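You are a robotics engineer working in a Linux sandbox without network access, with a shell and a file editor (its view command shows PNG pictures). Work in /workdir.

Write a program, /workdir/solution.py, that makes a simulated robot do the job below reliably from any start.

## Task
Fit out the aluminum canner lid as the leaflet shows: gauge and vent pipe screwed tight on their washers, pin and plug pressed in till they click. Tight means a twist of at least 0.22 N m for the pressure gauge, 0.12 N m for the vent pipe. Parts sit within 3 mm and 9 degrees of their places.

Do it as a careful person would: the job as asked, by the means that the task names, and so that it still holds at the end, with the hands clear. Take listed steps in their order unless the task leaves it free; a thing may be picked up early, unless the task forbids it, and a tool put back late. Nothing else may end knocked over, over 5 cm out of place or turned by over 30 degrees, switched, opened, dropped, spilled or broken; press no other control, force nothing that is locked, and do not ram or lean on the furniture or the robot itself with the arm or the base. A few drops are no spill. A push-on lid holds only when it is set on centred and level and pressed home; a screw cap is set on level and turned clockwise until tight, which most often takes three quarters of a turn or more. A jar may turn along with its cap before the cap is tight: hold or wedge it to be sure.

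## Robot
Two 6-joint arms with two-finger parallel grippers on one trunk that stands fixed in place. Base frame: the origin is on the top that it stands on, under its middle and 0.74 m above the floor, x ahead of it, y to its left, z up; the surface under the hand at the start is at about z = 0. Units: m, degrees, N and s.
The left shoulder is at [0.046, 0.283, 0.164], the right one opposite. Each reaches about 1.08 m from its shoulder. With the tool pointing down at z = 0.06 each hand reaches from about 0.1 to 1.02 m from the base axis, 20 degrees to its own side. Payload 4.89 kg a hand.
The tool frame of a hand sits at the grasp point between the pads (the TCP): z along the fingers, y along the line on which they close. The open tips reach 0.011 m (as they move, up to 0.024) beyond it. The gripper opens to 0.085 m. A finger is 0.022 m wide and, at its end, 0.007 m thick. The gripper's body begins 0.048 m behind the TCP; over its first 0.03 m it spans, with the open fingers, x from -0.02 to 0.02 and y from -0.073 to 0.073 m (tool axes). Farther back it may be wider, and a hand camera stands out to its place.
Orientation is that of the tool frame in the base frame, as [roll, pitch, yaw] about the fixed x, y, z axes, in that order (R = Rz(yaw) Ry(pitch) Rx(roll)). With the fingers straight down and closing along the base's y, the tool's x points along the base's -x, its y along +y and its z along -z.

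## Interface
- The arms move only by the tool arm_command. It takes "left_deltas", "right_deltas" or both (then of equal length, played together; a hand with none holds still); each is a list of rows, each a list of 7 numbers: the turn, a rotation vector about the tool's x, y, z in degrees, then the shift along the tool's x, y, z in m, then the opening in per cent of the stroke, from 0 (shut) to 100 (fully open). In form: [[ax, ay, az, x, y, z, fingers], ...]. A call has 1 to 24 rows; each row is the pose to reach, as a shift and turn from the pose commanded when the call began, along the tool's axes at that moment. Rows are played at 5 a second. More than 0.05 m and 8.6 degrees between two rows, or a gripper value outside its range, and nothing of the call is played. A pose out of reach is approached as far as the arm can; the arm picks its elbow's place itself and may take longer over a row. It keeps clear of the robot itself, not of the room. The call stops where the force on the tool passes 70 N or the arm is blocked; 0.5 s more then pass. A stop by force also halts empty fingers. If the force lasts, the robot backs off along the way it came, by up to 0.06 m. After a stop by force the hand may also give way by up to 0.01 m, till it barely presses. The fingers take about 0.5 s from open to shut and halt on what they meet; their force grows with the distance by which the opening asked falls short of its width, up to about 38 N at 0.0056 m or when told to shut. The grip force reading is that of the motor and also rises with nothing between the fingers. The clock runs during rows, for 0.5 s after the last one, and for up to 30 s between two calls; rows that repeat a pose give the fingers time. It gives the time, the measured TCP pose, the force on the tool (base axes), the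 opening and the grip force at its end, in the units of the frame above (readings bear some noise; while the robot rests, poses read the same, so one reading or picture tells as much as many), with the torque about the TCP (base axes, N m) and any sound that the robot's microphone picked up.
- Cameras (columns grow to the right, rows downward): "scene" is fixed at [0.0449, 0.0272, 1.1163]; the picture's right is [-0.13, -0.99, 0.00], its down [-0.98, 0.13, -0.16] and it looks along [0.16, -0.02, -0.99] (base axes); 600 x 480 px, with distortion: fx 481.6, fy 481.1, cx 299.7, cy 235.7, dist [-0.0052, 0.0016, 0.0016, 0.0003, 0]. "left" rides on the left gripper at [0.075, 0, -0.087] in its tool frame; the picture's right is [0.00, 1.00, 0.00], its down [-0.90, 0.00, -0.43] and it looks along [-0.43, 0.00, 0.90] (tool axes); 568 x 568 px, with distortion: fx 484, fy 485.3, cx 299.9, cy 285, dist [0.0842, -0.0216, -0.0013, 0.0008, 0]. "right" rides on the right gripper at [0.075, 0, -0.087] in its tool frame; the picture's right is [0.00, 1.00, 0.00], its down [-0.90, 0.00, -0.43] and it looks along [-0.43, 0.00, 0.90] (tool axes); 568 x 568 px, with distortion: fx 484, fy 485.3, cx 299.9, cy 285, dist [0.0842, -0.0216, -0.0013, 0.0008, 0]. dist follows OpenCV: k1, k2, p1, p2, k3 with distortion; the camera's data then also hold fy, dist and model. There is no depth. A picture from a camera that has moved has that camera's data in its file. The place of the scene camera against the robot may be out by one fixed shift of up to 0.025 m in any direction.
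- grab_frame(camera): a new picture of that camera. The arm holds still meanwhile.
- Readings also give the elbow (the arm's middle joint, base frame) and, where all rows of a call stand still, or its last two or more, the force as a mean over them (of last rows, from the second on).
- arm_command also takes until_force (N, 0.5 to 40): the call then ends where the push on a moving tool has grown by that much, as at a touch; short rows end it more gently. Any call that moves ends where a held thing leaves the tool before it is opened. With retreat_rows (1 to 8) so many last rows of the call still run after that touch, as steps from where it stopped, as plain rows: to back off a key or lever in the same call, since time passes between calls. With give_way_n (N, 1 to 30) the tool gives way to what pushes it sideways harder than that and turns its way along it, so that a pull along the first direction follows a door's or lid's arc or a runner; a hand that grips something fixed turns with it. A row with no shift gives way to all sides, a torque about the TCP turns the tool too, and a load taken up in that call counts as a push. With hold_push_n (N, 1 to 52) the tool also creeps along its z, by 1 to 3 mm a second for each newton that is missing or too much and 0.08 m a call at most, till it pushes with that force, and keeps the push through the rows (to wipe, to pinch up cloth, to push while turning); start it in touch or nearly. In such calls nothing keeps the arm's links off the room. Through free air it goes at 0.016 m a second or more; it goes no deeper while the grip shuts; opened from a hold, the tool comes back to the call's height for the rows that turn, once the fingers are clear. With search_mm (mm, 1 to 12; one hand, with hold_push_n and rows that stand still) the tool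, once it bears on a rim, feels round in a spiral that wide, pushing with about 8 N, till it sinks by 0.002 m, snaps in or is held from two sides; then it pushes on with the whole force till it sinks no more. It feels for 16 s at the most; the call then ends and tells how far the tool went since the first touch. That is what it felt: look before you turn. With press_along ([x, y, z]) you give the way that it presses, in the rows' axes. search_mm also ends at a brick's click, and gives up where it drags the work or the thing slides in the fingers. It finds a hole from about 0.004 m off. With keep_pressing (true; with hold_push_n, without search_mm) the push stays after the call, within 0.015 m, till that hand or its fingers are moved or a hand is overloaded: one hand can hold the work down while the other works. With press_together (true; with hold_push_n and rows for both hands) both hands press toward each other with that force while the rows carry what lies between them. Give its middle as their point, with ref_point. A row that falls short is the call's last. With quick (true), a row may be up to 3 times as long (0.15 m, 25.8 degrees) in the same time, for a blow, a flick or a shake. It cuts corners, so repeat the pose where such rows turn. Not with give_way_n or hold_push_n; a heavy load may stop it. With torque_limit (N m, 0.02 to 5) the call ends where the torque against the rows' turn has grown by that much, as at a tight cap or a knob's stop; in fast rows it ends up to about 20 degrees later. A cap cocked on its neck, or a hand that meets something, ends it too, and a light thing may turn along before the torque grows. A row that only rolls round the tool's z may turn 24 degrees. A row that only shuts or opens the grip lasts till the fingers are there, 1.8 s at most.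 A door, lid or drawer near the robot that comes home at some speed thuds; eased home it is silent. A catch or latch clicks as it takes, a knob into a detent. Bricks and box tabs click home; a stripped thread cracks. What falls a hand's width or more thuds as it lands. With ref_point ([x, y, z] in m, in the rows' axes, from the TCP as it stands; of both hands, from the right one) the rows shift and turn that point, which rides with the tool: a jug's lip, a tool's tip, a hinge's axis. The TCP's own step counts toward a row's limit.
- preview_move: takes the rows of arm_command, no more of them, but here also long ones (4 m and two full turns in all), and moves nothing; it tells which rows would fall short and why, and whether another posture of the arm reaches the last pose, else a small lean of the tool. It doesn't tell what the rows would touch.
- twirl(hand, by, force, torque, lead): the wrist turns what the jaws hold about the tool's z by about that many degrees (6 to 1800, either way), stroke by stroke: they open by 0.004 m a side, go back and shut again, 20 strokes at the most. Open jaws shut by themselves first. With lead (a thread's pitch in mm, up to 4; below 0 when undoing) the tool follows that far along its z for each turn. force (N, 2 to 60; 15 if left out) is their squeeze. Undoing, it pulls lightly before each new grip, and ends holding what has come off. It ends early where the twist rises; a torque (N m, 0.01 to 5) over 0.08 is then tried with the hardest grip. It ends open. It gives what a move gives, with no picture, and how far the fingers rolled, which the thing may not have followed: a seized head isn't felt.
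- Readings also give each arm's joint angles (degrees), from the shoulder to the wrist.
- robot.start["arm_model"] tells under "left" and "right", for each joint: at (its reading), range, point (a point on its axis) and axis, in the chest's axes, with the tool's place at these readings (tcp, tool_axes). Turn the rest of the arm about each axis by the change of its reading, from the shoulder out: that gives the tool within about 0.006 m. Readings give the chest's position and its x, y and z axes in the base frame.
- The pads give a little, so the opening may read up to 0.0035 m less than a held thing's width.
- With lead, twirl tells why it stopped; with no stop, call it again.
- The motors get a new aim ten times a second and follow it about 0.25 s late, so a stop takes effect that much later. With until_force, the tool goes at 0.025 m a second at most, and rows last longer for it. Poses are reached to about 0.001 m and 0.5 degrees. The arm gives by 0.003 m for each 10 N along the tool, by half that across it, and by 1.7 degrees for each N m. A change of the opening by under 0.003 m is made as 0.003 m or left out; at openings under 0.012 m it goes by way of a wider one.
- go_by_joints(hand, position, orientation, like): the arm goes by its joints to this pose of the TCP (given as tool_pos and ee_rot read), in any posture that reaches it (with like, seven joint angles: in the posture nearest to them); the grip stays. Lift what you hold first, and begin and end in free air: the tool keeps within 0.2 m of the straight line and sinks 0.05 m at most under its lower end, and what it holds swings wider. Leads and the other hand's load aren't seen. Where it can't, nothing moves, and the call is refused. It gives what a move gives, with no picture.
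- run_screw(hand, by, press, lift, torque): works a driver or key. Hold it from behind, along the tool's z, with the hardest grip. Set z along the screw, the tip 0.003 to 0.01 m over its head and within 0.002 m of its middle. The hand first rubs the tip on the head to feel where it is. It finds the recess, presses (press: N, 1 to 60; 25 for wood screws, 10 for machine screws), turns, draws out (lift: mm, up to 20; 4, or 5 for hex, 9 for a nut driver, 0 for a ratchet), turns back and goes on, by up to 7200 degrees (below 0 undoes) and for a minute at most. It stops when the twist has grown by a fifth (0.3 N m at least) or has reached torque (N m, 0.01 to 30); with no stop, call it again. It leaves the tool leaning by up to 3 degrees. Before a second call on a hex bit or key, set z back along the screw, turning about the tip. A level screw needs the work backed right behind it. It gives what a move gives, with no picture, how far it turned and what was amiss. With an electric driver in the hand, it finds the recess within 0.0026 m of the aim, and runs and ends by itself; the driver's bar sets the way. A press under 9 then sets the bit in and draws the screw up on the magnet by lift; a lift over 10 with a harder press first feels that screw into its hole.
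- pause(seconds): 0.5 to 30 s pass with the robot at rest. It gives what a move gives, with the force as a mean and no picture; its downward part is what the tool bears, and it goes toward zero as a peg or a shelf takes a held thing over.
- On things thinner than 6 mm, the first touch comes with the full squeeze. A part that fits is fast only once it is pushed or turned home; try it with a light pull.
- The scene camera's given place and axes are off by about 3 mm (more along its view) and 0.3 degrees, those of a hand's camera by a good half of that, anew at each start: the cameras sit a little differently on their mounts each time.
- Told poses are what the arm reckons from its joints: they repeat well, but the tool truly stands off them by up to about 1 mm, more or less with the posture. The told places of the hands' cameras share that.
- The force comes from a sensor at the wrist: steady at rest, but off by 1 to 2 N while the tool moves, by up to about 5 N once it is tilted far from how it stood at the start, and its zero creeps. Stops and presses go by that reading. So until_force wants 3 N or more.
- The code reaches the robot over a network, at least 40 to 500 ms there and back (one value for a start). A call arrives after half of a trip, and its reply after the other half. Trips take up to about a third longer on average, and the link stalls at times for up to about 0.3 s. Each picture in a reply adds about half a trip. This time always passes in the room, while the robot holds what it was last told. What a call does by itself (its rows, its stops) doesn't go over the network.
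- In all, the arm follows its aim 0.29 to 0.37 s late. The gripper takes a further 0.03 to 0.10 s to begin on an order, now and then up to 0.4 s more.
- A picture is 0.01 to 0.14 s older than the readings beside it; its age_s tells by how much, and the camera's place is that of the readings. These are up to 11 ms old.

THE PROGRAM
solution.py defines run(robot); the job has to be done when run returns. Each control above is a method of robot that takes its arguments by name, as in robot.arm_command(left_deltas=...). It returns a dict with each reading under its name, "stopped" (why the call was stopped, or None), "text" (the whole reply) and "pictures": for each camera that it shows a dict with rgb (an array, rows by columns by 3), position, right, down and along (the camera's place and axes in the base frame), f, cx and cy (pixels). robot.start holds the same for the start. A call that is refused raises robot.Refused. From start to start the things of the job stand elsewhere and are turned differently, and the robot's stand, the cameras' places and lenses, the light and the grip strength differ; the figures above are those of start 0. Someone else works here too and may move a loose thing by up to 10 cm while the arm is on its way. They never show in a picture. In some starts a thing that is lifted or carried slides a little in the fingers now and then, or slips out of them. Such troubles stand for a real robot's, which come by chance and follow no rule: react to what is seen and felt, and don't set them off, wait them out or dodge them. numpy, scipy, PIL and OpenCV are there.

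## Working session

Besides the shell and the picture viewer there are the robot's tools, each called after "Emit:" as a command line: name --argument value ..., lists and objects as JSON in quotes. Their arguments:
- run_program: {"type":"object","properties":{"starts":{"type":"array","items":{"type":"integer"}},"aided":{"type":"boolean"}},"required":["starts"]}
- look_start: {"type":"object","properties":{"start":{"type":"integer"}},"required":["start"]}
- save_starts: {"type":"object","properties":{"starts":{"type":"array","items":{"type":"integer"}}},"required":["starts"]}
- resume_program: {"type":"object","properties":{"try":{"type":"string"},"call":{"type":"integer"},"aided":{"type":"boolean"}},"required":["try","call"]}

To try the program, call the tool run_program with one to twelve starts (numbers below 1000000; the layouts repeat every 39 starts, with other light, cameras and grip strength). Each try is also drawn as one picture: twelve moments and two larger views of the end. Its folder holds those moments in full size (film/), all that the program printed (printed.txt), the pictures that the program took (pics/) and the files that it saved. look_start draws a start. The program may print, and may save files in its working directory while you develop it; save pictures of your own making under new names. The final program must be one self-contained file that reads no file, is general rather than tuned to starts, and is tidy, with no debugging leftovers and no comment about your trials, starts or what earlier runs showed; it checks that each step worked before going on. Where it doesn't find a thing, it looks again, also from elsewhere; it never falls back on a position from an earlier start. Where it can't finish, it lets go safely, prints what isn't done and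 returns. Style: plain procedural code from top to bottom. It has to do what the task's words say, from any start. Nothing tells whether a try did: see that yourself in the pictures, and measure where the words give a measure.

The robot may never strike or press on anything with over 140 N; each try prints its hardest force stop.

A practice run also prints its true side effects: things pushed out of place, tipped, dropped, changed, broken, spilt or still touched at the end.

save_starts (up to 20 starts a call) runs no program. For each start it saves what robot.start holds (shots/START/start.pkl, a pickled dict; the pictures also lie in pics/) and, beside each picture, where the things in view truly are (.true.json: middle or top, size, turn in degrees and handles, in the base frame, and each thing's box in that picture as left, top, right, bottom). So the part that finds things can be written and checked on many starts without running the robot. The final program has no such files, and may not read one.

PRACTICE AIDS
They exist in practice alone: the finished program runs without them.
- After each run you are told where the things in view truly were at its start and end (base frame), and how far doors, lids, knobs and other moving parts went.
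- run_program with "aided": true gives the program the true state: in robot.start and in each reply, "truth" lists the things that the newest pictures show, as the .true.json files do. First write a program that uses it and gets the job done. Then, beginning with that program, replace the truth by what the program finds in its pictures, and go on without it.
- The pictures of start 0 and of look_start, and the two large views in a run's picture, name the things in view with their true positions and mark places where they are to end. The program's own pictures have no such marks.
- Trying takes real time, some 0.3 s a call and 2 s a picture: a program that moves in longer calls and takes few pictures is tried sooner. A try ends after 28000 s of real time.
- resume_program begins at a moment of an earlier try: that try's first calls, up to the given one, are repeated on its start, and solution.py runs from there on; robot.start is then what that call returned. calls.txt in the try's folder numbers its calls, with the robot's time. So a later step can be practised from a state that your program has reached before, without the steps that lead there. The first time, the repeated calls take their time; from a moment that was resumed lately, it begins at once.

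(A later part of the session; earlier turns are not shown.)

```bash
cd /workdir; cat src/l_seat.py src/m_run.py
```

```text
# ---------------------------------------------------------------- seating the parts

# For each part: its hole, the part that it goes on, and in mm the height of its seat, how deep it goes
# from a first touch, and how far above the seat it may stop and still count as gone in.
SEATS = {"plug": ("plug", None, 30, 9, 7.5), "pin": ("pin", None, 30.5, 13, 10.5),
         "blue washer": ("vent", None, 30, 2, 0), "red washer": ("gauge", None, 30, 2, 0),
         "vent": ("vent", "blue washer", 33, 11, 6.5), "gauge": ("gauge", "red washer", 33, 11, 6.5),
         "regulator": ("vent", "vent", 49, 22, 7), "ring 1": ("vent", "regulator", 53, 43, 7), "ring 2": ("vent", "regulator", 63, 33, 7)}
TWISTS = {"vent": 0.22, "gauge": 0.4}
THREAD_PITCH, FEWEST_DEGREES = 1.0, 540


def seat_of(name):
    """A part's pose on the lid, in the lid's axes."""
    hole, _, height = SEATS[name][:3]
    return np.array([*LID_HOLES[hole][:2], height]) * MM, np.eye(3)


def seat_goals(name):
    """The poses in which a part may be set on. The gauge takes just over three turns, and is to end facing the vent."""
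    position, axes = compose(cell["lid"], seat_of(name))
    return [(position, axes @ turn("z", yaw)) for yaw in ([2] if name == "gauge" else YAWS)]


def find_lid():
    """Measures anew where the lid is, from one side after the other."""
    views, hands = [], [cell["holder"]] if cell["held"] else HANDS
    for distance in (0.38, 0.45, 0.42, 0.5):
        views.append(look_at(cell["lid"][0] + LID_TOP * UP, views[-1:], distance, hands))
        pose, marks = see_lid(views[-1], cell["lid"][0], 0.22)
        print('  find_lid',list(marks),pose and (pose[0]-cell['lid'][0])*1e3) #D
        if pose:
            return set_lid(pose)
    raise Setback("the lid is not to be found")


def offset_seen(view, name):
    """How far off its known place a view shows a fitted part, or None."""
    score, seen = see_seated([view], name, cell["things"][name])
    print('  seen',name,round(score,2),(seen[0] - cell["things"][name][0])*1e3); dbg(view,'seated '+name,seen) #D
    return seen[0] - cell["things"][name][0] if score > 0.35 else None


def aim_at_seat(name):
    """The tool pose that seats the held part, after a last look at the seat."""
    hand, hold, (_, under, _, depth, _) = cell["holder"], invert(cell["in hand"]), SEATS[name]
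    views = []
    for _ in range(3):
        ease, goal = best_setting(name, hand, hold, width_of(hand), seat_goals(name))
        if ease == -np.inf:
            raise Setback(f"the {name} cannot be set in place with this grip")
        mark = np.r_[goal[0][:2], {"vent": 0.04, "regulator": 0.09}.get(under, 0.0295)]
        view = peek(shifted(compose(goal, hold), max(depth - 11, 0) * MM * UP), mark, views)
        views.append(view)
        if under in ("vent", "regulator"):
            offset = offset_seen(view, under)
        else:
            hole = hole_near(view, mark, 0.004)
            offset = None if hole is None or under and offset_seen(view, under) is None else hole - mark
        print('  offset',offset if offset is None else offset*1e3) #D
        # A ring darkens the view of the regulator's knob, which then only tells that it is there.
        if offset is not None and under == "regulator" and norm(offset) < 0.006:
            return compose(goal, hold)
        if offset is not None and norm(offset) < 0.003:
            set_lid(shifted(cell["lid"], offset))
            return compose(shifted(goal, offset), hold)
        find_lid()
    if under and under != "vent":
        del cell["fitted"][under]
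    raise Setback(f"the seat of the {name} is not to be seen")


def press_in(name, tool, depth, slack):
    """Presses the pin or the plug in till it clicks: as it is held, and then, if need be, with the shut finger tips."""
    hand = cell["holder"]
    push_down(hand, insert(tool, depth, slack, push=12), 45)
    glide(hand, (pose_of(hand)[0], tool[1]))
    let_go(hand)
    if not cell["clicked"]:
        top = place(cell["things"][name], points_of(name)[:, 2].max() * UP)
        tools = [(np.r_[seat_goals(name)[0][0][:2], top[2] + tip_reach(0) + 0.012], tool_axes(yaw)) for yaw in YAWS]
        tool = tools[ease_of(hand, tools, 0, support(top)).argmax()]
        cell["opening"][hand] = 0
        travel(hand, tool)
        free = force_on(hand)[2]
        approach(hand, shifted(tool, -0.022 * UP))
        push_down(hand, free, 58)
        settle(hand, shifted(tool, 0.03 * UP), 0.01)
    if not cell["clicked"]:
        raise Setback(f"the {name} does not click")


def lay_washer(name, tool):
    """Lets a washer go just above its recess, with the tips clear of the rim, and looks that it lies in it."""
    hand = cell["holder"]
    travel(hand, shifted(tool, 0.025 * UP))
    settle(hand, shifted(tool, 0.012 * UP))
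    glide(hand, shifted(tool, 0.0038 * UP), 0.002)
    rep(hand,'  over'); trh() #D
    let_go(hand)
    cell["things"][name] = compose(cell["lid"], seat_of(name))
    offset = offset_seen(snap(hand), name)
    if offset is None or norm(offset) > 0.002:
        raise Setback(f"the {name} does not lie in its recess")


def twist_on(hand):
    return float(cell["now"][hand + "_ft_torque"][2])


def twirl_vent(hand):
    """Turns the vent pipe with the robot's own strokes; whether it got tight, and after how many degrees."""
    turned = 0
    for _ in range(3):
        reply = call("twirl", hand=hand, by=750, lead=THREAD_PITCH, force=20, torque=TWISTS["vent"])
        cell["aim"][hand], cell["opening"][hand] = pose_of(hand), width_of(hand)
        turned += reply.get("fingers rolled", 0)
        rep(hand,'  twirl'); tr('vent pipe') #D
        if "torque asked for" in (reply["stopped"] or ""):
            return True, turned
    return False, turned


def turn_gauge(hand):
    """Like twirl_vent, but by half turns, since the dial needs a wider opening between strokes than twirl makes."""
    free, turned = twist_on(hand), 0
    for _ in range(12):
        start, roll = cell["aim"][hand], -joints_of(hand)[5] * mirror(hand)[1]
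        if roll > 60:
            grip(hand, 0.072)
            play(hand, [rolled(start, -angle) for angle in (*range(18, 181, 18), 180)])
            grip(hand, cell["grip width"] - SQUEEZE)
            check_grip()
            start, roll = cell["aim"][hand], roll - 180
        angles = np.linspace(0, 150 - roll, int((150 - roll) / (7.6 if turned < 800 else 3.8)) + 2)[1:]
        reply = play(hand, [rolled(start, angle) for angle in angles], torque_limit=0.12)
        turned += -joints_of(hand)[5] * mirror(hand)[1] - roll
        rep(hand,f'  stroke {turned:.0f}') #D
        for step in range(10 if reply["stopped"] else 0):
            play(hand, [rolled(cell["aim"][hand], 2)] * 2)
            print('    tighten',round(twist_on(hand)-free,2)) #D
            if twist_on(hand) - free > TWISTS["gauge"] - 0.01 * step:
                return True, turned
    return False, turned


def screw_in(name, tool):
    """Grips the part anew over the middle of its hole and screws it tight. One that has not caught is lifted out again."""
    hand, turned = cell["holder"], 0
    grip(hand, cell["grip width"] + 0.01)
    settle(hand, (np.r_[tool[0][:2], cell["aim"][hand][0][2]], tool[1]))
    grip(hand, cell["grip width"] - SQUEEZE)
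    for _ in range(2):
        tight, degrees = (twirl_vent if name == "vent" else turn_gauge)(hand)
        turned += degrees
        if tight and turned > FEWEST_DEGREES:
            return let_go(hand)
        grip(hand, cell["grip width"] - SQUEEZE)
        if approach(hand, shifted(cell["aim"][hand], 0.016 * UP)) < 0.003:
            raise Setback(f"the {name} has not caught its thread")
    let_go(hand)
    raise Impasse(f"the {name} is stuck in its thread")


def fit(name):
    """Brings one part to its place."""
    fetch(name)
    tool, (depth, slack) = aim_at_seat(name), np.array(SEATS[name][3:]) * MM
    if name in ("plug", "pin"):
        press_in(name, tool, depth, slack)
    elif "washer" in name:
        lay_washer(name, tool)
    elif name in SCREWING_GRIPS:
        insert(tool, depth, slack)
        screw_in(name, tool)
    else:
        insert(tool, depth, slack)
        let_go(cell["holder"])
    cell["fitted"][name] = seat_of(name)
    set_lid(cell["lid"])
    snap(cell['holder']); terr(name,cell['things'][name],'SEATED '+name) #D


# ---------------------------------------------------------------- the job

MOST_SETBACKS = 8


def begin(robot):
    cell.update({"robot": robot, "now": robot.start, "lid": None, "things": {}, "fitted": {}, "holes": [], "false": [], "missed": [],
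                 "held": None, "holder": None, "clicked": False, "ready": False})
    for key, value in (("opening", STROKE), ("mount", (CAMERA_PLACE, CAMERA_AXES)), ("blocked", [])):
        cell[key] = {hand: copy.copy(value) for hand in HANDS}
    cell["aim"] = {hand: pose_of(hand) for hand in HANDS}
    read_arms(robot.start)


def get_ready():
    """Raises the hands, looks round, measures both hand cameras against the lid and notes where everything is."""
    for hand in HANDS if cell["lid"] is None else ():
        position, axes = pose_of(hand)
        glide(hand, (np.r_[position[0] - 0.03, position[1], max(position[2] + 0.03, 0.36)], axes), 0.04)
    views = survey_views(SURVEYS[0])
    cell["tint"] = {hand: table_tint([view for view in views if view["hand"] == hand] or views) for hand in HANDS}
    note_furniture(views)
    if cell["lid"] is None or "leaflet" not in cell["things"]:
        views += survey_views(SURVEYS[1])
        note_furniture(views)
    if cell["lid"] is None:
        raise Setback("the lid is not to be seen")
    for hand in HANDS[::-1]:
        calibrate(hand)
    take_stock(views)
    cell["ready"] = True
    print({k:np.round(middle(k)*1e3).astype(int).tolist() for k in cell['things']}) #D


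def free_hands():
    """After a setback, a part that is still held is put aside."""
    if still_held():
        put_aside()
    cell["held"], cell["clicked"] = None, False


def check_lid():
    """A last look at the fitted lid; a regulator that is gone is to be fitted again, with its rings."""
    views = []
    for _ in range(3):
        views.append(look_at(middle("regulator"), views, 0.25, without=["regulator", "ring 1", "ring 2", "vent"]))
        offset = offset_seen(views[-1], "regulator")
        if offset is not None and norm(offset) < 0.006:
            return
        find_lid()
    for name in PARTS[-3:]:
        del cell["fitted"][name]
    raise Setback("the regulator is not on the vent pipe")


def to_do():
    return [name for name in PARTS if name not in cell["fitted"]]


def run(robot):
    robot=dev_start(robot) #D
    begin(robot)
    dev_state() #D
    setbacks = dict.fromkeys(PARTS, 0)
    while to_do() and setbacks[to_do()[0]] < MOST_SETBACKS:
        name = to_do()[0]
        dev_step(name) #D
        try:
            free_hands()
            if not cell["ready"]:
                get_ready()
                dev_step(name) #D
            fit(name)
            if not to_do():
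                check_lid()
        except Setback as trouble:
            print(f"Setback with the {name}: {trouble}.")
            setbacks[name] += MOST_SETBACKS if isinstance(trouble, Impasse) else 1
            if setbacks[name]>=DEV_MOST: setbacks[name]=99 #D
    dev_step('end') #D
    for step in (free_hands, *(functools.partial(park, hand) for hand in HANDS)):
        try:
            step()
        except Setback as trouble:
            print(f"Setback in clearing the hands: {trouble}.")
    print(f"Not done: {', '.join(to_do())}." if to_do() else "The lid is fitted out.")
```

```bash
cd /workdir; cat src/b_kin.py src/c_clear.py src/d_move.py
```

```text
# ---------------------------------------------------------------- the arms

UPPER_ARM, FOREARM, ARM_OFFSET, WRIST, HAND_LENGTH = 0.425, 0.392, 0.134, 0.100, 0.242
CAMERA_PLACE = np.array([0.075, 0.0, -0.0875])
CAMERA_AXES = np.array([[0.0, -0.9027, -0.4303], [1.0, 0.0, 0.0], [0.0, -0.4303, 0.9027]])
STROKE = 0.085


def read_arms(start):
    """Takes each arm's shoulder axis and joint ranges from the robot's own model."""
    cell["base"], cell["range"] = {}, {}
    for hand in HANDS:
        model = start["arm_model"][hand]
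        cell["base"][hand] = np.array(start["chest position"]) + model["point"][0]
        cell["range"][hand] = np.delete(np.array(model["range"]), 2, axis=0)


def mirror(hand):
    """The right arm is the left one's mirror image."""
    return np.array([1.0, 1.0 if hand == "left" else -1.0, 1.0])


def forward(hand, joints):
    """For rows of six joint angles: the TCP, the tool's axes and the points that the links run through."""
    q = np.radians(np.atleast_2d(joints)).T[..., None]
    ahead = np.cos(q[0]) * [1, 0, 0] - np.sin(q[0]) * [0, 1, 0]
    aside = np.cross(UP, ahead)
    pitch = q[1] + q[2] - q[3]
    elbow = UPPER_ARM * (np.sin(q[1]) * ahead + np.cos(q[1]) * UP)
    wrist = elbow + FOREARM * (np.sin(q[1] + q[2]) * ahead + np.cos(q[1] + q[2]) * UP)
    link = np.cos(pitch) * ahead - np.sin(pitch) * UP
    z = np.sin(q[4]) * np.cross(aside, link) - np.cos(q[4]) * aside
    x = -np.cos(q[5]) * link + np.sin(q[5]) * np.cross(z, link)
    knee = wrist - ARM_OFFSET * aside
    last = knee + WRIST * link
    points = [0 * ahead - 0.14 * UP, 0 * ahead, -0.145 * aside, elbow - 0.145 * aside, elbow, wrist, knee, last,
              last + 0.12 * z, last + HAND_LENGTH * z]
    flip = mirror(hand)
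    points = np.stack(points, axis=1) * flip + cell["base"][hand]
    axes = np.stack([x, np.cross(z, x), z], axis=2) * flip[:, None] * flip
    return points[:, -1], axes, points[:, :-1]


def inverse(hand, positions, axes):
    """Joint angles with the elbow up for rows of poses; NaN where a pose is out of reach."""
    flip = mirror(hand)
    axes = np.reshape(axes, (-1, 3, 3)) * flip[:, None] * flip
    x, z = axes[:, :, 0], axes[:, :, 2]
    last = (np.reshape(positions, (-1, 3)) - cell["base"][hand]) * flip - HAND_LENGTH * z
    with np.errstate(invalid="ignore"):
        pan = -np.arctan2(last[:, 1], last[:, 0]) - np.arcsin(ARM_OFFSET / np.hypot(last[:, 0], last[:, 1]))
        ahead = np.stack([np.cos(pan), -np.sin(pan), 0 * pan], axis=1)
        pitch = np.arctan2(-np.sum(z * ahead, axis=1), -z[:, 2])
        swing = np.arccos(-np.sum(z * np.cross(UP, ahead), axis=1))
        link = np.cos(pitch)[:, None] * ahead - np.sin(pitch)[:, None] * UP
        wrist = last - WRIST * link
        out, high = np.sum(wrist * ahead, axis=1), wrist[:, 2]
        bend = np.arccos((out ** 2 + high ** 2 - UPPER_ARM ** 2 - FOREARM ** 2) / (2 * UPPER_ARM * FOREARM))
    lift = np.arctan2(out, high) - np.arctan2(FOREARM * np.sin(bend), UPPER_ARM + FOREARM * np.cos(bend))
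    roll = np.arctan2(np.sum(x * np.cross(z, link), axis=1), -np.sum(x * link, axis=1))
    joints = np.degrees(np.stack([pan, lift, bend, lift + bend - pitch, swing, roll], axis=1))
    joints[:, 0] = wrap(joints[:, 0])
    return joints


# ---------------------------------------------------------------- clearance

# For each link between two of forward()'s points: its radius, how many balls stand for it, and the shares of that
# way at which the first and the last one sit, since the upper arm and the forearm reach past their joints.
LINKS = [(0.071, 5, 0, 1), (0.068, 4, 0, 1), (0.056, 10, -0.09, 1), (0.068, 4, 0, 1), (0.046, 10, 0, 1.1),
         (0.056, 4, 0, 1), (0.054, 3, 0, 1), (0.043, 4, 0, 1)]
ARM_GAP, SHOULDER_GAP = 0.026, 0.04


def tip_reach(width):
    """How far the finger tips reach beyond the TCP at an opening."""
    return np.sqrt(0.05715 ** 2 - (width / 2 - 0.0054) ** 2) - 0.0328


def hand_balls(width):
    """Balls (x, y, z, radius) that fill the gripper and its camera, in the tool's axes."""
    tip, half = tip_reach(width), width / 2
    balls = [(0, 0, -0.068, 0.022), (0, 0, -0.108, 0.039), (-0.03, 0, -0.105, 0.035), (0.078, 0, -0.092, 0.025),
             (0.045, 0, -0.112, 0.018)]
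    for side in (-1, 1):
        balls += [(x, side * (half + 0.0035), tip - back, 0.0035)
                  for x in (-0.0075, 0, 0.0075) for back in (0.0035, 0.011, 0.019, 0.027)]
        balls += [(x, side * (half + out), tip - back, radius)
                  for x in (-0.005, 0.005) for out, back, radius in ((0.009, 0.041, 0.010), (0.016, 0.056, 0.014))]
        balls += [(0, side * 0.028, -0.068, 0.021), (0, side * 0.052, -0.068, 0.021), (0, side * 0.042, -0.092, 0.022)]
    return np.array(balls)


def arm_balls(hand, joints, width, load=None):
    """Centres and radii of balls that fill an arm and its load, and the link that each belongs to."""
    tcp, axes, points = forward(hand, joints)
    centres, radii, links = [], [], []
    for i, (radius, count, first, last) in enumerate(LINKS):
        share = np.linspace(first, last, count)[None, :, None]
        centres.append(points[:, i:i + 1] * (1 - share) + points[:, i + 1:i + 2] * share)
        radii += [radius] * count
        links += [i] * count
    own = hand_balls(width) if load is None else np.vstack([hand_balls(width), load])
    centres.append(tcp[:, None] + np.einsum("nij,kj->nki", axes, own[:, :3]))
    return np.concatenate(centres, axis=1), np.r_[radii, own[:, 3]], np.r_[links, [len(LINKS)] * len(own)]


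def box(pose, *size):
    return pose, np.array(size) / 2


def cylinder(pose, radius, height):
    return pose, np.array([radius, height / 2])


def distance_to(solid, points):
    """Signed distance from points to a box or a cylinder."""
    (centre, axes), half = solid
    local = (points - centre) @ axes
    if len(half) == 2:
        local = np.stack([np.hypot(local[..., 0], local[..., 1]), local[..., 2]], axis=-1)
    beyond = np.abs(local) - half
    return np.linalg.norm(np.maximum(beyond, 0), axis=-1) + np.minimum(beyond.max(axis=-1), 0)


def trunk_solids():
    """The robot's foot, its bracket and the mast that leans back from it."""
    upright = np.eye(3)
    return [cylinder((np.array([0, 0, 0.045]), upright), 0.05, 0.09),
            box((np.array([-0.022, 0, 0.095]), upright), 0.19, 0.054, 0.02),
            cylinder((np.array([-0.109, 0, 0.59]), turn("y", -12.2)), 0.02, 1.0)]


def clearance(hand, joints, width, solids, load=None, as_it_stands=False, first_link=2):
    """For rows of joint angles: the gap between the arm and the solids, the robot itself and the table.

    The other arm counts as parked, unless it is to be taken as it stands.
    """
    joints = np.atleast_2d(joints)
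    low, high = cell["range"][hand].T
    possible = np.all((joints > low + 1.5) & (joints < high - 1.5), axis=1)
    possible &= (np.abs(joints[:, 2] - 90) < 68) & (np.abs(joints[:, 4] - 90) < 72)
    for posture in cell["blocked"][hand] * (not as_it_stands):
        possible &= np.abs(joints - posture).max(axis=1) > 12
    gaps = np.full(len(joints), -1.0)
    if not possible.any():
        return gaps
    centres, radii, links = arm_balls(hand, joints[possible], width, load)
    bulky = (links > 1) & (radii > 0.015)
    gap = (centres[:, bulky, 2] - radii[bulky]).min(axis=1)
    moving, padded = links >= first_link, radii + 0.005 * (radii > 0.008)
    for solid in solids + trunk_solids():
        gap = np.minimum(gap, (distance_to(solid, centres[:, moving]) - padded[moving]).min(axis=1))
    other = HANDS[hand == "left"]
    other_centres, other_radii, other_links = arm_balls(other, joints_of(other) if as_it_stands else PARKED, STROKE)
    big = other_radii > 0.012
    pairs = [(links > 1, other_centres[:, big], other_radii[big] + ARM_GAP),
             (links > 5, centres[:, links < 3], radii[links < 3] + SHOULDER_GAP),
             (links > 7, centres[:, links == 4], radii[links == 4])]
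    for mine, theirs, their_radii in pairs:
        own = centres[:, mine]
        squared = (own ** 2).sum(2)[:, :, None] + (theirs ** 2).sum(2)[:, None] - 2 * own @ theirs.transpose(0, 2, 1)
        apart = np.sqrt(np.maximum(squared, 0)) - radii[mine][:, None] - their_radii
        gap = np.minimum(gap, apart.min(axis=(1, 2)))
    gaps[possible] = gap
    return gaps


# ---------------------------------------------------------------- moving

PARKED = np.array([-155.0, 0.0, 100.0, 100.0, 90.0, -60.0])
RAISED = np.array([0.0, -15.0, 95.0, 80.0, 90.0, 0.0])


class Setback(Exception):
    """A step did not go as meant; the caller looks again and retries."""


class Impasse(Setback):
    """A setback that another try would only make worse."""


def joints_of(hand):
    return np.delete(np.array(cell["now"][hand + "_joint angles"], float), 2)


def width_of(hand):
    return float(cell["now"][hand + "_grip_width"])


def force_on(hand):
    return np.array(cell["now"][hand + "_ft_force"], float)


def pose_of(hand):
    axes = Rotation.from_euler("xyz", cell["now"][hand + "_ee_rot"], degrees=True).as_matrix()
    return np.array(cell["now"][hand + "_tool_pos"], float), axes


def call(control, **arguments):
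    """Runs one of the robot's moving controls and keeps its readings."""
    try:
        cell["now"] = getattr(cell["robot"], control)(**arguments)
    except cell["robot"].Refused as refusal:
        raise Setback(f"{control} was refused: {refusal}") from None
    cell["clicked"] |= "snap" in (cell["now"].get("heard") or "")
    return cell["now"]


def play(hand, poses, **options):
    """Sends the TCP through poses, a row each; returns the last reply. Rows count from the pose last aimed at."""
    for first in range(0, len(poses), 24):
        rows, aim = [], invert(cell["aim"][hand])
        for pose in poses[first:first + 24]:
            shift, axes = compose(aim, pose)
            row = np.r_[Rotation.from_matrix(axes).as_rotvec(degrees=True), shift, cell["opening"][hand] / STROKE * 100]
            rows.append(row.tolist())
        reply = call("arm_command", **{hand + "_deltas": rows}, **options)
        short = reply["stopped"] or "out of reach" in reply["text"]
        cell["aim"][hand] = pose_of(hand) if short else pose
        if short:
            break
    return reply


def between(start, end, shares):
    """Poses on the straight way from one pose to another."""
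    swing = Rotation.from_matrix(start[1].T @ end[1]).as_rotvec()
    return [(start[0] + s * (end[0] - start[0]), start[1] @ Rotation.from_rotvec(s * swing).as_matrix()) for s in shares]


def glide(hand, pose, step=0.015, **options):
    """Moves the TCP in a straight line, by one step a row."""
    here = cell["aim"][hand]
    count = int(max(norm(pose[0] - here[0]) / step, swing_between(here, pose) / 6)) + 1
    return play(hand, between(here, pose, np.arange(1, count + 1) / count), **options)


def learn_aim(hand):
    """Corrects the pose that the robot is thought to aim at by where the tool stands in free air."""
    aim, here = cell["aim"][hand], pose_of(hand)
    far = norm(aim[0] - here[0]) > 1.5 * MM or swing_between(aim, here) > 0.7
    cell["aim"][hand] = between(aim, here, [0.95 if far else 0.6])[0]


def settle(hand, pose, step=0.015):
    """Glides to a pose in free air."""
    glide(hand, pose, step)
    learn_aim(hand)


def grip(hand, opening):
    """Asks the fingers for an opening and returns the width that they reach."""
    cell["opening"][hand] = float(np.clip(opening, 0, STROKE))
    play(hand, [cell["aim"][hand]] * 2)
    return width_of(hand)


def route(hand, goal):
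    """Joint angles to pass on a free way to the goal: as low as is safe, or else by way of other postures."""
    start, width, load = joints_of(hand), width_of(hand), load_balls(hand)
    solids, ends = known_solids(), forward(hand, [start, goal])
    clutter = box((np.array([0.4, 0, 0]), np.eye(3)), 1.4, 2.0, 2 * clutter_height())
    berth = [(pose, half + 0.04) for pose, half in leaflet_solids()]
    # Each set of solids is kept at a distance that grows, by its slope, from what the ends of the way allow.
    rules = [(things, link, clearance(hand, [start, goal], width, things, load, True, link), slope)
             for things, link, slope in ((berth, 2, 0.3), ([clutter], 3, 0.5), (solids, 2, 0.1))]

    def free(a, b):
        joints = np.linspace(a, b, int(np.abs(a - b).max() / 2) + 4)
        away = np.linalg.norm(forward(hand, joints)[0][:, None] - ends[0], axis=2)
        return all(np.all(clearance(hand, joints, width, things, load, True, link)
                          >= np.minimum(0.012, (gaps - 1.5 * MM + slope * away).min(axis=1)))
                   for things, link, gaps, slope in rules)

    def lifted(end, height, outward):
        position = np.r_[ends[0][end, :2], max(height, ends[0][end, 2])]
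        return inverse(hand, position + outward * direction(heading(position - cell["base"][hand])), ends[1][end])[0]

    if free(start, goal):
        return [goal]
    lifts = (0.09, 0), (0.12, 0), (0.16, 0), (0.16, 0.08), (0.21, 0), (0.28, 0.12), (0.28, 0), (0.36, 0)
    outs, ins = ([q for q in (lifted(end, *lift) for lift in lifts) if np.isfinite(q).all()] for end in (0, 1))
    outs = [start] + [q for q in outs if np.abs(q - start).max() > 0.5 and free(start, q)]
    ins = [goal] + [q for q in ins if np.abs(q - goal).max() > 0.5 and free(q, goal)]
    for i, j in sorted(itertools.product(range(len(outs)), range(len(ins))), key=sum)[1:]:
        if free(outs[i], ins[j]):
            return [outs[i], ins[j], goal]
    # Ways grow from both ends toward raised postures, more and more at random, till two of them can be joined.
    chance, trees = np.random.default_rng(0), ([[q] for q in outs], [[q] for q in ins])
    for attempt in range(900):
        side, spread = attempt % 2, min(attempt / 60, 1.5)
        way = trees[side][-1 if attempt < 2 else chance.integers(len(trees[side]))]
        stop = np.r_[way[-1][0], RAISED[1:5], way[-1][5]] + chance.normal(size=6) * [25, 15, 15, 20, 15, 50] * spread
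        stop = stop if attempt < 60 else way[-1] + (stop - way[-1]) * chance.uniform(size=6)
        if free(way[-1], stop):
            trees[side].append(way + [stop])
            other = min(trees[1 - side], key=lambda other: norm(other[-1] - RAISED) + norm(other[-1] - stop))
            if free(stop, other[-1]):
                return (way + [stop] + other[::-1])[::1 - 2 * side] + [goal]
    cell["blocked"][hand].append(goal)
    raise Setback(f"no free way for the {hand} arm")


def travel_to_joints(hand, goal):
    """Follows a free route in rows that start and end gently."""
    corners = [joints_of(hand)] + route(hand, goal)
    joints = np.vstack([np.linspace(a, b, 60) for a, b in zip(corners, corners[1:])])
    tcp, axes, _ = forward(hand, joints)
    swing = np.degrees(Rotation.from_matrix(axes[:-1].transpose(0, 2, 1) @ axes[1:]).magnitude())
    rows = np.max([np.linalg.norm(np.diff(tcp, axis=0), axis=1) / 0.04, swing / 7.5,
                   np.abs(np.diff(joints, axis=0)).max(axis=1) / 8], axis=0)
    if load_balls(hand) is not None:
        rows = rows * 1.4
    rows = np.r_[0, np.cumsum(rows + 1e-9)]
    marks = np.linspace(0, rows[-1], int(rows[-1]) + 2)
    marks = np.r_[marks[1] / 2, marks[1:-1], marks[-1] - marks[1] / 2, marks[-1], marks[-1]]
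    tcp, axes, _ = forward(hand, np.stack([np.interp(marks, rows, column) for column in joints.T], axis=1))
    reply = play(hand, list(zip(tcp, axes)))
    learn_aim(hand)
    if "left the tool" in (reply["stopped"] or ""):
        check_grip()
        return travel_to_joints(hand, goal)
    if reply["stopped"] or norm(pose_of(hand)[0] - tcp[-1]) > 0.012:
        cell["blocked"][hand].append(goal)
        raise Setback(f"the {hand} arm did not get there: {reply['stopped'] or 'it fell short'}")


def park(hand):
    if np.abs(joints_of(hand) - PARKED).max() > 5:
        travel_to_joints(hand, PARKED)


def travel(hand, pose):
    """Parks the other arm and brings this one to a pose."""
    park(HANDS[hand == "left"])
    goal = inverse(hand, *pose)[0]
    if not np.isfinite(goal).all():
        raise Setback(f"a pose is out of the {hand} arm's reach")
    travel_to_joints(hand, goal)
```

```bash
cd /workdir; cat src/e_see.py src/f_lid.py src/g_fit.py
```

```text
# ---------------------------------------------------------------- pictures

def snap(hand):
    """A picture from a hand's camera at rest, with what is needed to measure in it."""
    picture = cell["robot"].grab_frame(camera=hand)["pictures"][hand]
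    cell["last view"] = make_view(hand, picture)
    return cell["last view"]


def make_view(hand, picture):
    matrix = np.array([[picture["f"], 0, picture["cx"]], [0, picture.get("fy", picture["f"]), picture["cy"]], [0, 0, 1]])
    dist = np.array(picture.get("dist", np.zeros(5)), float)
    rgb = cv2.undistort(np.asarray(picture["rgb"], np.float32), matrix, dist)
    return {"hand": hand, "rgb": rgb, "matrix": matrix, "tool": pose_of(hand), "width": width_of(hand)}


def camera_of(view):
    return compose(view["tool"], cell["mount"][view["hand"]])


def project(view, points, camera=None):
    """Pixels of points given in the base frame."""
    pixels = place(invert(camera or camera_of(view)), points) @ view["matrix"].T
    return pixels[..., :2] / np.maximum(pixels[..., 2:], 1e-3)


def overhead(view, image, centre, half, pitch):
    """An image of the view as it lies on the level plane through centre: columns along x, rows along y."""
    count = int(round(half / pitch))
    steps = np.arange(-count, count + 1) * pitch
    grid = np.stack([*np.meshgrid(steps, steps), np.zeros((len(steps),) * 2)], axis=2) + centre
    return cv2.remap(image, project(view, grid).astype(np.float32), None, cv2.INTER_LINEAR)


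def disc(diameter):
    return cv2.getStructuringElement(cv2.MORPH_ELLIPSE, (int(diameter) | 1,) * 2)


def dark_spots(view, centre, half, pitch=0.4 * MM):
    """Middles and diameters of the round dark holes in a lighter surface that lies level with centre."""
    grey = overhead(view, view["rgb"].max(axis=2), centre, half, pitch)
    size = int(0.017 / pitch) | 1
    around = cv2.morphologyEx(cv2.GaussianBlur(grey, (0, 0), 1), cv2.MORPH_CLOSE, np.ones((size, size)))
    darkness = 1 - grey / (around + 1)
    cores = cv2.morphologyEx(np.uint8((darkness > 0.5) & (around > 70)), cv2.MORPH_OPEN, disc(0.005 / pitch))
    count, labels, stats, _ = cv2.connectedComponentsWithStats(cores)
    spots = []
    for label in range(1, count):
        left, top, wide, high, _ = stats[label]
        window = np.s_[max(top - 4, 0):top + high + 4, max(left - 4, 0):left + wide + 4]
        core = np.uint8(labels[window] == label)
        depth = np.median(darkness[window][core > 0])
        weight = np.clip((darkness[window] / depth - 0.3) / 0.4, 0, 1) * cv2.dilate(core, disc(5))
        moments = cv2.moments(weight)
        low, up = np.linalg.eigvalsh([[moments["mu20"], moments["mu11"]], [moments["mu11"], moments["mu02"]]])
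        if low > 0.6 * up:
            middle = np.array([moments["m10"], moments["m01"]]) / moments["m00"] + [window[1].start, window[0].start]
            spots.append((centre + np.r_[(middle - len(grey) // 2) * pitch, 0], 2 * np.sqrt(moments["m00"] / np.pi) * pitch))
    return spots


# ---------------------------------------------------------------- the lid and the blocks

# The lid's holes, by the part that goes in: x, y, z on the lid, and the diameter.
LID_HOLES = {"pin": (-74, -4, 29.5, 8.5), "plug": (74, -4, 29.5, 12.5), "gauge": (0, 42, 29.5, 10.4), "vent": (0, -48, 29.5, 10.4)}


def level_pose(x, y, yaw):
    return np.array([x, y, 0.0]), turn("z", yaw)


def align(own, seen):
    """The level pose that brings points of a thing nearest to where they were seen."""
    own, seen = (np.asarray(points)[:, :2] @ [1, 1j] for points in (own, seen))
    swing = np.vdot(own - own.mean(), seen - seen.mean())
    origin = seen.mean() - own.mean() * swing / abs(swing)
    return level_pose(origin.real, origin.imag, np.angle(swing, deg=True))


def match_pattern(pattern, candidates, slack):
    """The pose that puts most points of a pattern on one of their candidates, and those candidates."""
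    best, best_score = (None, {}), 0
    for a, b in itertools.combinations(pattern, 2):
        for seen in itertools.product(candidates[a], candidates[b]):
            if abs(norm(seen[0][:2] - seen[1][:2]) - norm(pattern[a][:2] - pattern[b][:2])) > 2 * slack:
                continue
            pose, found, score = align([pattern[a], pattern[b]], seen), {}, 0
            for name, points in candidates.items():
                misses = [norm((point - place(pose, pattern[name]))[:2]) for point in points]
                if misses and min(misses) < slack:
                    found[name], score = points[np.argmin(misses)], score + 1 - 0.5 * min(misses) / slack
            if score > best_score:
                best, best_score = (align([pattern[name] for name in found], list(found.values())), found), score
    return best


def see_lid(view, near, half):
    """The lid's pose and its marks as a view shows them: three holes at least, where a fitted pin or plug counts double."""
    pattern = {name: np.array(hole[:3]) * MM for name, hole in LID_HOLES.items()}
    spots = dark_spots(view, np.r_[near[:2], 0.0295], half)
    candidates = {name: [point for point, size in spots if abs(size / MM - hole[3]) < 1.2] for name, hole in LID_HOLES.items()}
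    heads = {"pin", "plug"} & set(cell["fitted"])
    for name in heads:
        material, size = TELLTALES[name]
        points = blobs(view, material, size * MM, np.r_[near[:2], LID_TOP + 0.008], half)
        fits = [see_seated([view], name, (np.r_[point[:2], LID_TOP], np.eye(3))) for point in points]
        candidates[name] = [pose[0] for score, pose in fits if score > LIKELY]
    pose, found = match_pattern(pattern, candidates, 0.003)
    return (pose, found) if len(found) + len(heads & set(found)) > 2 else (None, {})


def fit_mount(hand, views, lid):
    """Where a camera sits on its hand and where the lid is, from the lid's holes in views all round; None if they disagree."""
    sights = [(view, LID_HOLES[name][:3], project(view, point)) for view in views
              for name, point in see_lid(view, lid[0], 0.12)[1].items()]

    def mount(x):
        return CAMERA_PLACE + x[:3] * MM, CAMERA_AXES @ Rotation.from_rotvec(x[3:6], degrees=True).as_matrix()

    def errors(x):
        pose = level_pose(x[6] * MM, x[7] * MM, x[8])
        misses = [project(view, place(pose, np.array(hole) * MM), compose(view["tool"], mount(x))) - pixel
                  for view, hole, pixel in sights]
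        return np.r_[np.ravel(misses), x[:3] * 0.1, x[3:6]]

    fit = least_squares(errors, np.r_[np.zeros(6), lid[0][:2] / MM, heading(lid[1][:, 0])], loss="soft_l1")
    print('mount',hand,len(sights),fit.x,round(np.sqrt(np.mean(fit.fun[:-6] ** 2)),2)) #D
    if len(sights) < 20 or np.sqrt(np.mean(fit.fun[:-6] ** 2)) > 0.8:
        return None
    return mount(fit.x), level_pose(fit.x[6] * MM, fit.x[7] * MM, fit.x[8])


def calibrate(hand):
    """Rolls the wrist over the lid at two heights to measure the camera's place."""
    views, lid = [], cell["lid"]
    park(HANDS[hand == "left"])
    for height, rolls in ((0.22, (135, 45, -45, -135)), (0.125, (-135, -45, 45, 135))):
        joints = inverse(hand, lid[0] + height * UP, tool_axes(0))[0]
        for roll in rolls:
            goal = np.r_[joints[:5], roll]
            if clearance(hand, goal, STROKE, known_solids())[0] > 0.005:
                travel_to_joints(hand, goal)
                views.append(snap(hand))
    fit = fit_mount(hand, views, lid)
    if fit is None:
        raise Setback(f"the {hand} camera could not be measured")
    cell["mount"][hand], cell["lid"] = fit


# ---------------------------------------------------------------- shapes

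def lathe(material, *outline):
    """A convex round piece from (height, radius) pairs in mm: material, points and the surface normals there."""
    outline = np.array([(outline[0][0], 0), *outline, (outline[-1][0], 0)]) * MM
    spokes = np.array([direction(angle) for angle in range(0, 360, 15)])
    points, normals = [], []
    for a, b in zip(outline, outline[1:]):
        rise, spread = (b - a) / norm(b - a)
        points += [a[0] * UP + a[1] * spokes, b[0] * UP + b[1] * spokes]
        normals += [rise * spokes - spread * UP] * 2
    return material, np.vstack(points), np.vstack(normals)


def cuboid(material, xs, ys, zs):
    return material, np.array(list(itertools.product(xs, ys, zs))) * MM, None


def moved(piece, pose):
    return piece[0], place(pose, piece[1]), None if piece[2] is None else piece[2] @ pose[1].T


def annulus(material, inner, outer, height):
    return [lathe(material, (0, outer), (height, outer)), lathe("gap", (0, inner)), lathe("gap", (height, inner))]


# Each part stands along its z, with z = 0 at the face that it is seated on.
DIAL_CENTRE = 0.043 * UP
DIAL = moved(lathe("steel", (-11.5, 26), (-10, 27), (10, 27), (11.5, 26)), (DIAL_CENTRE, turn("x", 90)))
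THREAD = lathe("gold", (-11, 4), (-10, 4.8), (0, 4.8))
SHEET = (np.array([0.0, 0.0, 0.133]), turn("y", -54))
SHAPES = {
    "pin": [lathe("steel", (-13, 3), (-10, 4), (0, 4)), lathe("gold", (0, 8.5), (11, 8.5), (12, 7.5))],
    "plug": [lathe("black", (-9, 4.5), (-5.5, 6), (0, 6)), lathe("black", (0, 11), (8, 11), (11, 6))],
    "vent": [THREAD, lathe("gold", (0, 9.3), (11, 9.3)), lathe("steel", (11, 3.25), (36, 3.25), (38, 2.5))],
    "gauge": [THREAD, lathe("gold", (0, 11.7), (11, 11.7)), lathe("gold", (11, 6), (17, 6)), DIAL],
    "regulator": [lathe("steel", (0, 19), (4, 19)), lathe("steel", (4, 9.75), (27, 9.75), (31, 8.25)),
                  lathe("black", (31, 8.25), (45, 8.25), (47, 6))],
    "ring": annulus("steel", 10.5, 20, 10),
    "red washer": annulus("red", 5.75, 13, 3),
    "blue washer": annulus("blue", 5.75, 10, 3),
    "block": [cuboid("wood", (-85, 85), (-30, 30), (0, 18))],
    "bar": [cuboid("wood", (-5, 5), (-26, 26), (0, 8))],
    "leaflet": [moved(cuboid("neutral", (-164, -90), (-210, 210), (0,)), SHEET),
                moved(cuboid("paper", (-90, -40), (-240, 240), (0,)), SHEET)],
}
SHAPES.update({"seated " + kind: [piece for piece in pieces if piece[1][:, 2].min() > -MM] for kind, pieces in SHAPES.items()})
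# The tilts at which a thing comes to rest, each with the headings worth trying.
ALL_ROUND, HALF_ROUND = range(0, 360, 20), range(0, 180, 15)
RESTS = {
    "pin": {90: ALL_ROUND, 180: [0]}, "plug": {0: [0], 180: [0], 90: ALL_ROUND, 54: ALL_ROUND},
    "vent": {90: ALL_ROUND, 0: [0]}, "gauge": {90: ALL_ROUND, 0: HALF_ROUND}, "regulator": {0: [0], 103: ALL_ROUND}, "ring": {0: [0]},
    "red washer": {0: [0]}, "blue washer": {0: [0]}, "block": {0: HALF_ROUND}, "leaflet": {0: range(-30, 31, 6)},
}


@functools.lru_cache(None)
def points_of(kind):
    return np.vstack([piece[1] for piece in SHAPES[kind]])


@functools.lru_cache(None)
def middle_of(kind):
    points = points_of(kind)
    return (points.min(axis=0) + points.max(axis=0)) / 2


@functools.lru_cache(None)
def span_of(kind):
    return np.linalg.norm(points_of(kind) - middle_of(kind), axis=1).max()


def resting(kind, spot, yaw, tilt):
    """The pose of a thing that rests on a spot, its middle straight above it. Upright on a block, it stands in a hole."""
    axes = turn("z", yaw) @ turn("x", tilt)
    position = spot - axes @ middle_of(kind)
    position[2] = spot[2] - (0 if tilt == 0 and spot[2] == BLOCK_TOP else (points_of(kind) @ axes[2]).min())
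    return position, axes


# ---------------------------------------------------------------- fitting shapes to pictures

def ramp(values, no, yes):
    return np.clip((values - no) / (yes - no) * 2 - 1, -1, 1)


def fill_hull(image, pixels, value):
    if len(pixels) > 2:
        cv2.fillConvexPoly(image, cv2.convexHull(np.int32(np.clip(pixels, -1e4, 1e4) * 16)), value, shift=4)


def table_tint(views):
    """The logarithmic colour of the table, which fills most of these views."""
    colours = np.log(np.vstack([view["rgb"][20:330:4, 20:-20:4].reshape(-1, 3) for view in views]) + 4)
    return np.median(colours - colours[:, 1:2], axis=0)


def hidden_in(view):
    """Marks the pixels that show the fingers or the picture's empty margin."""
    hidden = cv2.dilate(np.uint8(view["rgb"].max(axis=2) == 0), disc(5))
    tip, half = tip_reach(view["width"]) / MM, view["width"] / 2 / MM
    for side in (-1, 1):
        pad = cuboid(None, (-11.5, 11.5), (half, half + 8.5), (tip + 0.5, tip - 40))[1]
        link = np.vstack([cuboid(None, (-8, 8), (half + 5, half + 13), (tip - 5,))[1],
                          cuboid(None, (-20, 20), (half + 5, half + 50), (tip - 40, -48))[1]])
        for points in (pad, link):
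            fill_hull(hidden, project(view, place(view["tool"], points * [1, side, 1])), 1)
    return hidden


def colour_maps(view):
    """For each material, how much every pixel looks like it: from -1 to 1, and 0 where the view is hidden."""
    if "maps" not in view:
        colours = np.log(cv2.GaussianBlur(view["rgb"], (0, 0), 0.8) + 4) - cell["tint"][view["hand"]]
        red, blue, light = colours[..., 0] - colours[..., 1], colours[..., 2] - colours[..., 1], colours.mean(axis=2)
        shown = np.float32(1 - hidden_in(view))
        table = (np.abs(red) < 0.08) & (np.abs(blue) < 0.12) & (shown > 0)
        light -= np.median(light[table]) if table.sum() > 500 else np.median(light) - 0.75
        neutral = np.minimum(ramp(red, -0.07, -0.19), ramp(blue, -0.15, 0.0))
        maps = {"neutral": neutral, "steel": np.minimum(neutral, ramp(light, -0.5, -0.1)),
                "black": np.minimum(neutral, ramp(light, 0.3, -0.1)), "gold": ramp(blue, -0.45, -0.8),
                "wood": np.minimum(ramp(blue, -0.1, -0.3), ramp(blue, -0.9, -0.7)),
                "red": np.minimum(ramp(red, 0.2, 0.6), ramp(blue, -0.6, -0.3)),
                "blue": ramp(blue - red, 0.55, 0.95)}
        view["maps"] = {material: np.float32(values * shown) for material, values in maps.items()}
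        view["light"], view["shown"] = np.float32(light), shown
    return view["maps"]


def edges_in(image, blur):
    """The slope of an image over one blur, and its direction as the cosine and sine of twice its angle."""
    smooth = cv2.GaussianBlur(np.float32(image), (0, 0), blur)
    slope, angle = cv2.cartToPolar(cv2.Sobel(smooth, -1, 1, 0), cv2.Sobel(smooth, -1, 0, 1))
    return slope[..., None] * blur / 8, np.dstack([np.cos(2 * angle), np.sin(2 * angle)])


def window(view, kind, centre, half, pitch, steel="colour"):
    """The overhead maps round a point for one kind of thing. Steel is told by "colour", by "edges" or not at all."""
    materials = {piece[0] for piece in SHAPES[kind]} & set(colour_maps(view))
    maps = {material: overhead(view, view["maps"][material], centre, half, pitch) for material in sorted(materials)}
    if steel != "colour" and maps.pop("steel", None) is not None and steel == "edges":
        slope, bearing = edges_in(overhead(view, view["light"], centre, half, pitch), max(0.025 * span_of(kind) / pitch, 0.6))
        maps["edges"] = 1.15 * bearing * slope / (slope + 0.003) * overhead(view, view["shown"], centre, half, pitch)[..., None]
    return {"eye": camera_of(view)[0], "centre": centre, "pitch": pitch, "maps": maps}


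def stencils(sight, kind, pose, size):
    """For each map of a window: the stencil that a thing at this pose fits best, and the weight of that map.

    A material shows inside its outline and not in a margin round it. The colour of bare steel counts only where
    it mirrors the room; elsewhere it takes the colour of what is beneath.
    """
    names, eye, plane = [name for name in sight["maps"] if name != "edges"], sight["eye"], sight["centre"]
    labels, faces, *outlines = np.zeros((len(names) + 2, size, size), np.uint8)
    eye_height = place(invert(pose), eye)[2]
    for material, points, normals in sorted(SHAPES[kind], key=lambda piece: -abs(piece[1][:, 2].mean() - eye_height)):
        rays = place(pose, points) - eye
        pixels = (eye + rays * (plane[2] - eye[2]) / np.minimum(rays[:, 2:], -MM) - plane)[:, :2] / sight["pitch"] + size // 2
        fill_hull(labels, pixels, 0 if material == "gap" else 255)
        fill_hull(faces, pixels, int(material == "steel"))
        if material in names:
            fill_hull(outlines[names.index(material)], pixels, 1)
        if material == "steel":
            normals = normals @ pose[1].T
            facing = -np.sum(rays * normals, axis=1)
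            for end in (np.s_[:48], np.s_[-48:]):
                fill_hull(faces, pixels[end][facing[end] > 0], 3)
            pixels = pixels[(facing > 0) & (rays[:, 2] + 2 * facing * normals[:, 2] > 0.25 * rays[:, 2])]
        if material in names:
            fill_hull(labels, pixels, names.index(material) + 1)
    reach = np.ones((2 * max(2, int(0.1 * span_of(kind) / sight["pitch"])) + 1,) * 2, np.uint8)
    found = []
    for i, name in enumerate(names):
        inside, margin = np.float32(labels == i + 1), np.float32(cv2.dilate(outlines[i], reach) & (labels == 0))
        found.append((sight["maps"][name], (inside / (inside.sum() + 1) - margin / (margin.sum() + 1)) / 2, inside.sum() ** 0.3 + 1e-6))
    if "edges" in sight["maps"]:
        slope, bearing = edges_in(faces, 0.5)
        found.append((sight["maps"]["edges"], bearing * slope / (slope.sum() + 1), np.count_nonzero(faces) ** 0.3 + 1e-6))
    return found


def likeness(sights, kind, pose):
    """How well windows agree with a thing at a pose: 1 at best, about 0 for none."""
    total = 0.0
    for sight in sights:
        parts = stencils(sight, kind, pose, len(next(iter(sight["maps"].values()))))
        total += np.average([np.vdot(values, stencil) for values, stencil, _ in parts], weights=[part[2] for part in parts])
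    return float(total / len(sights))


def refine(views, kind, pose, motions, stiffness=0.0, steel="colour", fineness=70, widely=False):
    """The best likeness near a pose, or widely round it, and the pose that has it.

    Each motion is a row of a shift in mm and a turn about the thing's middle in degrees, in the base frame.
    """
    middle, span = place(pose, middle_of(kind)), span_of(kind)
    sights = [window(view, kind, middle, 2 * span, span / fineness, steel) for view in views]

    def stepped(x):
        motion = x @ motions
        swing = Rotation.from_rotvec(motion[3:], degrees=True).as_matrix()
        return middle + motion[:3] * MM + swing @ (pose[0] - middle), swing @ pose[1]

    def cost(x):
        return np.sum(stiffness * x ** 2) - likeness(sights, kind, stepped(x))

    x = np.zeros(len(motions))
    if widely:
        bounds = [(-450 * span, 450 * span)] * len(x)
        x = differential_evolution(cost, bounds, strategy="randtobest1bin", maxiter=45, popsize=10, seed=0, polish=False, x0=x).x
    for reach in (span / 0.012, span / 0.04):
        simplex = x + np.vstack([0 * x, np.eye(len(x))]) * reach
        x = minimize(cost, x, method="Nelder-Mead", options={"initial_simplex": simplex, "xatol": reach / 12, "fatol": 1}).x
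    return likeness(sights, kind, stepped(x)), stepped(x)


def level_motions(kind, pose):
    """The ways in which a resting thing can lie differently: along x, along y and, unless it stands round, in heading."""
    motions = np.eye(6)[[0, 1, 5]] * [1, 1, 1, 1, 1, 0.06 / span_of(kind)]
    return motions[:2] if abs(pose[1][2, 2]) > 0.99 and len(RESTS[kind].get(0, [0])) == 1 else motions


def scan(view, kind, spot, reach, steel="colour"):
    """For each resting tilt, the pose within reach of a spot that a coarse search likes best, with its likeness."""
    span = span_of(kind)
    pitch, found = span / 14, []
    for tilt, yaws in RESTS[kind].items():
        centre = place(resting(kind, spot, 0, tilt), middle_of(kind))
        sight, best = window(view, kind, centre, 2 * span + reach, pitch, steel), (0.0, None)
        if max(values.max() for values in sight["maps"].values()) < 0.3:
            continue
        for yaw in yaws:
            pose = resting(kind, spot, yaw, tilt)
            parts = stencils(sight, kind, pose, 57)
            scores = [cv2.matchTemplate(values, stencil, cv2.TM_CCORR) for values, stencil, _ in parts]
            scores = np.average(scores, axis=0, weights=[part[2] for part in parts])
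            _, score, _, peak = cv2.minMaxLoc(scores)
            if score > best[0]:
                best = score, shifted(pose, np.r_[(np.array(peak) - len(scores) // 2) * pitch, 0])
        found += [best] if best[1] else []
    return found
```

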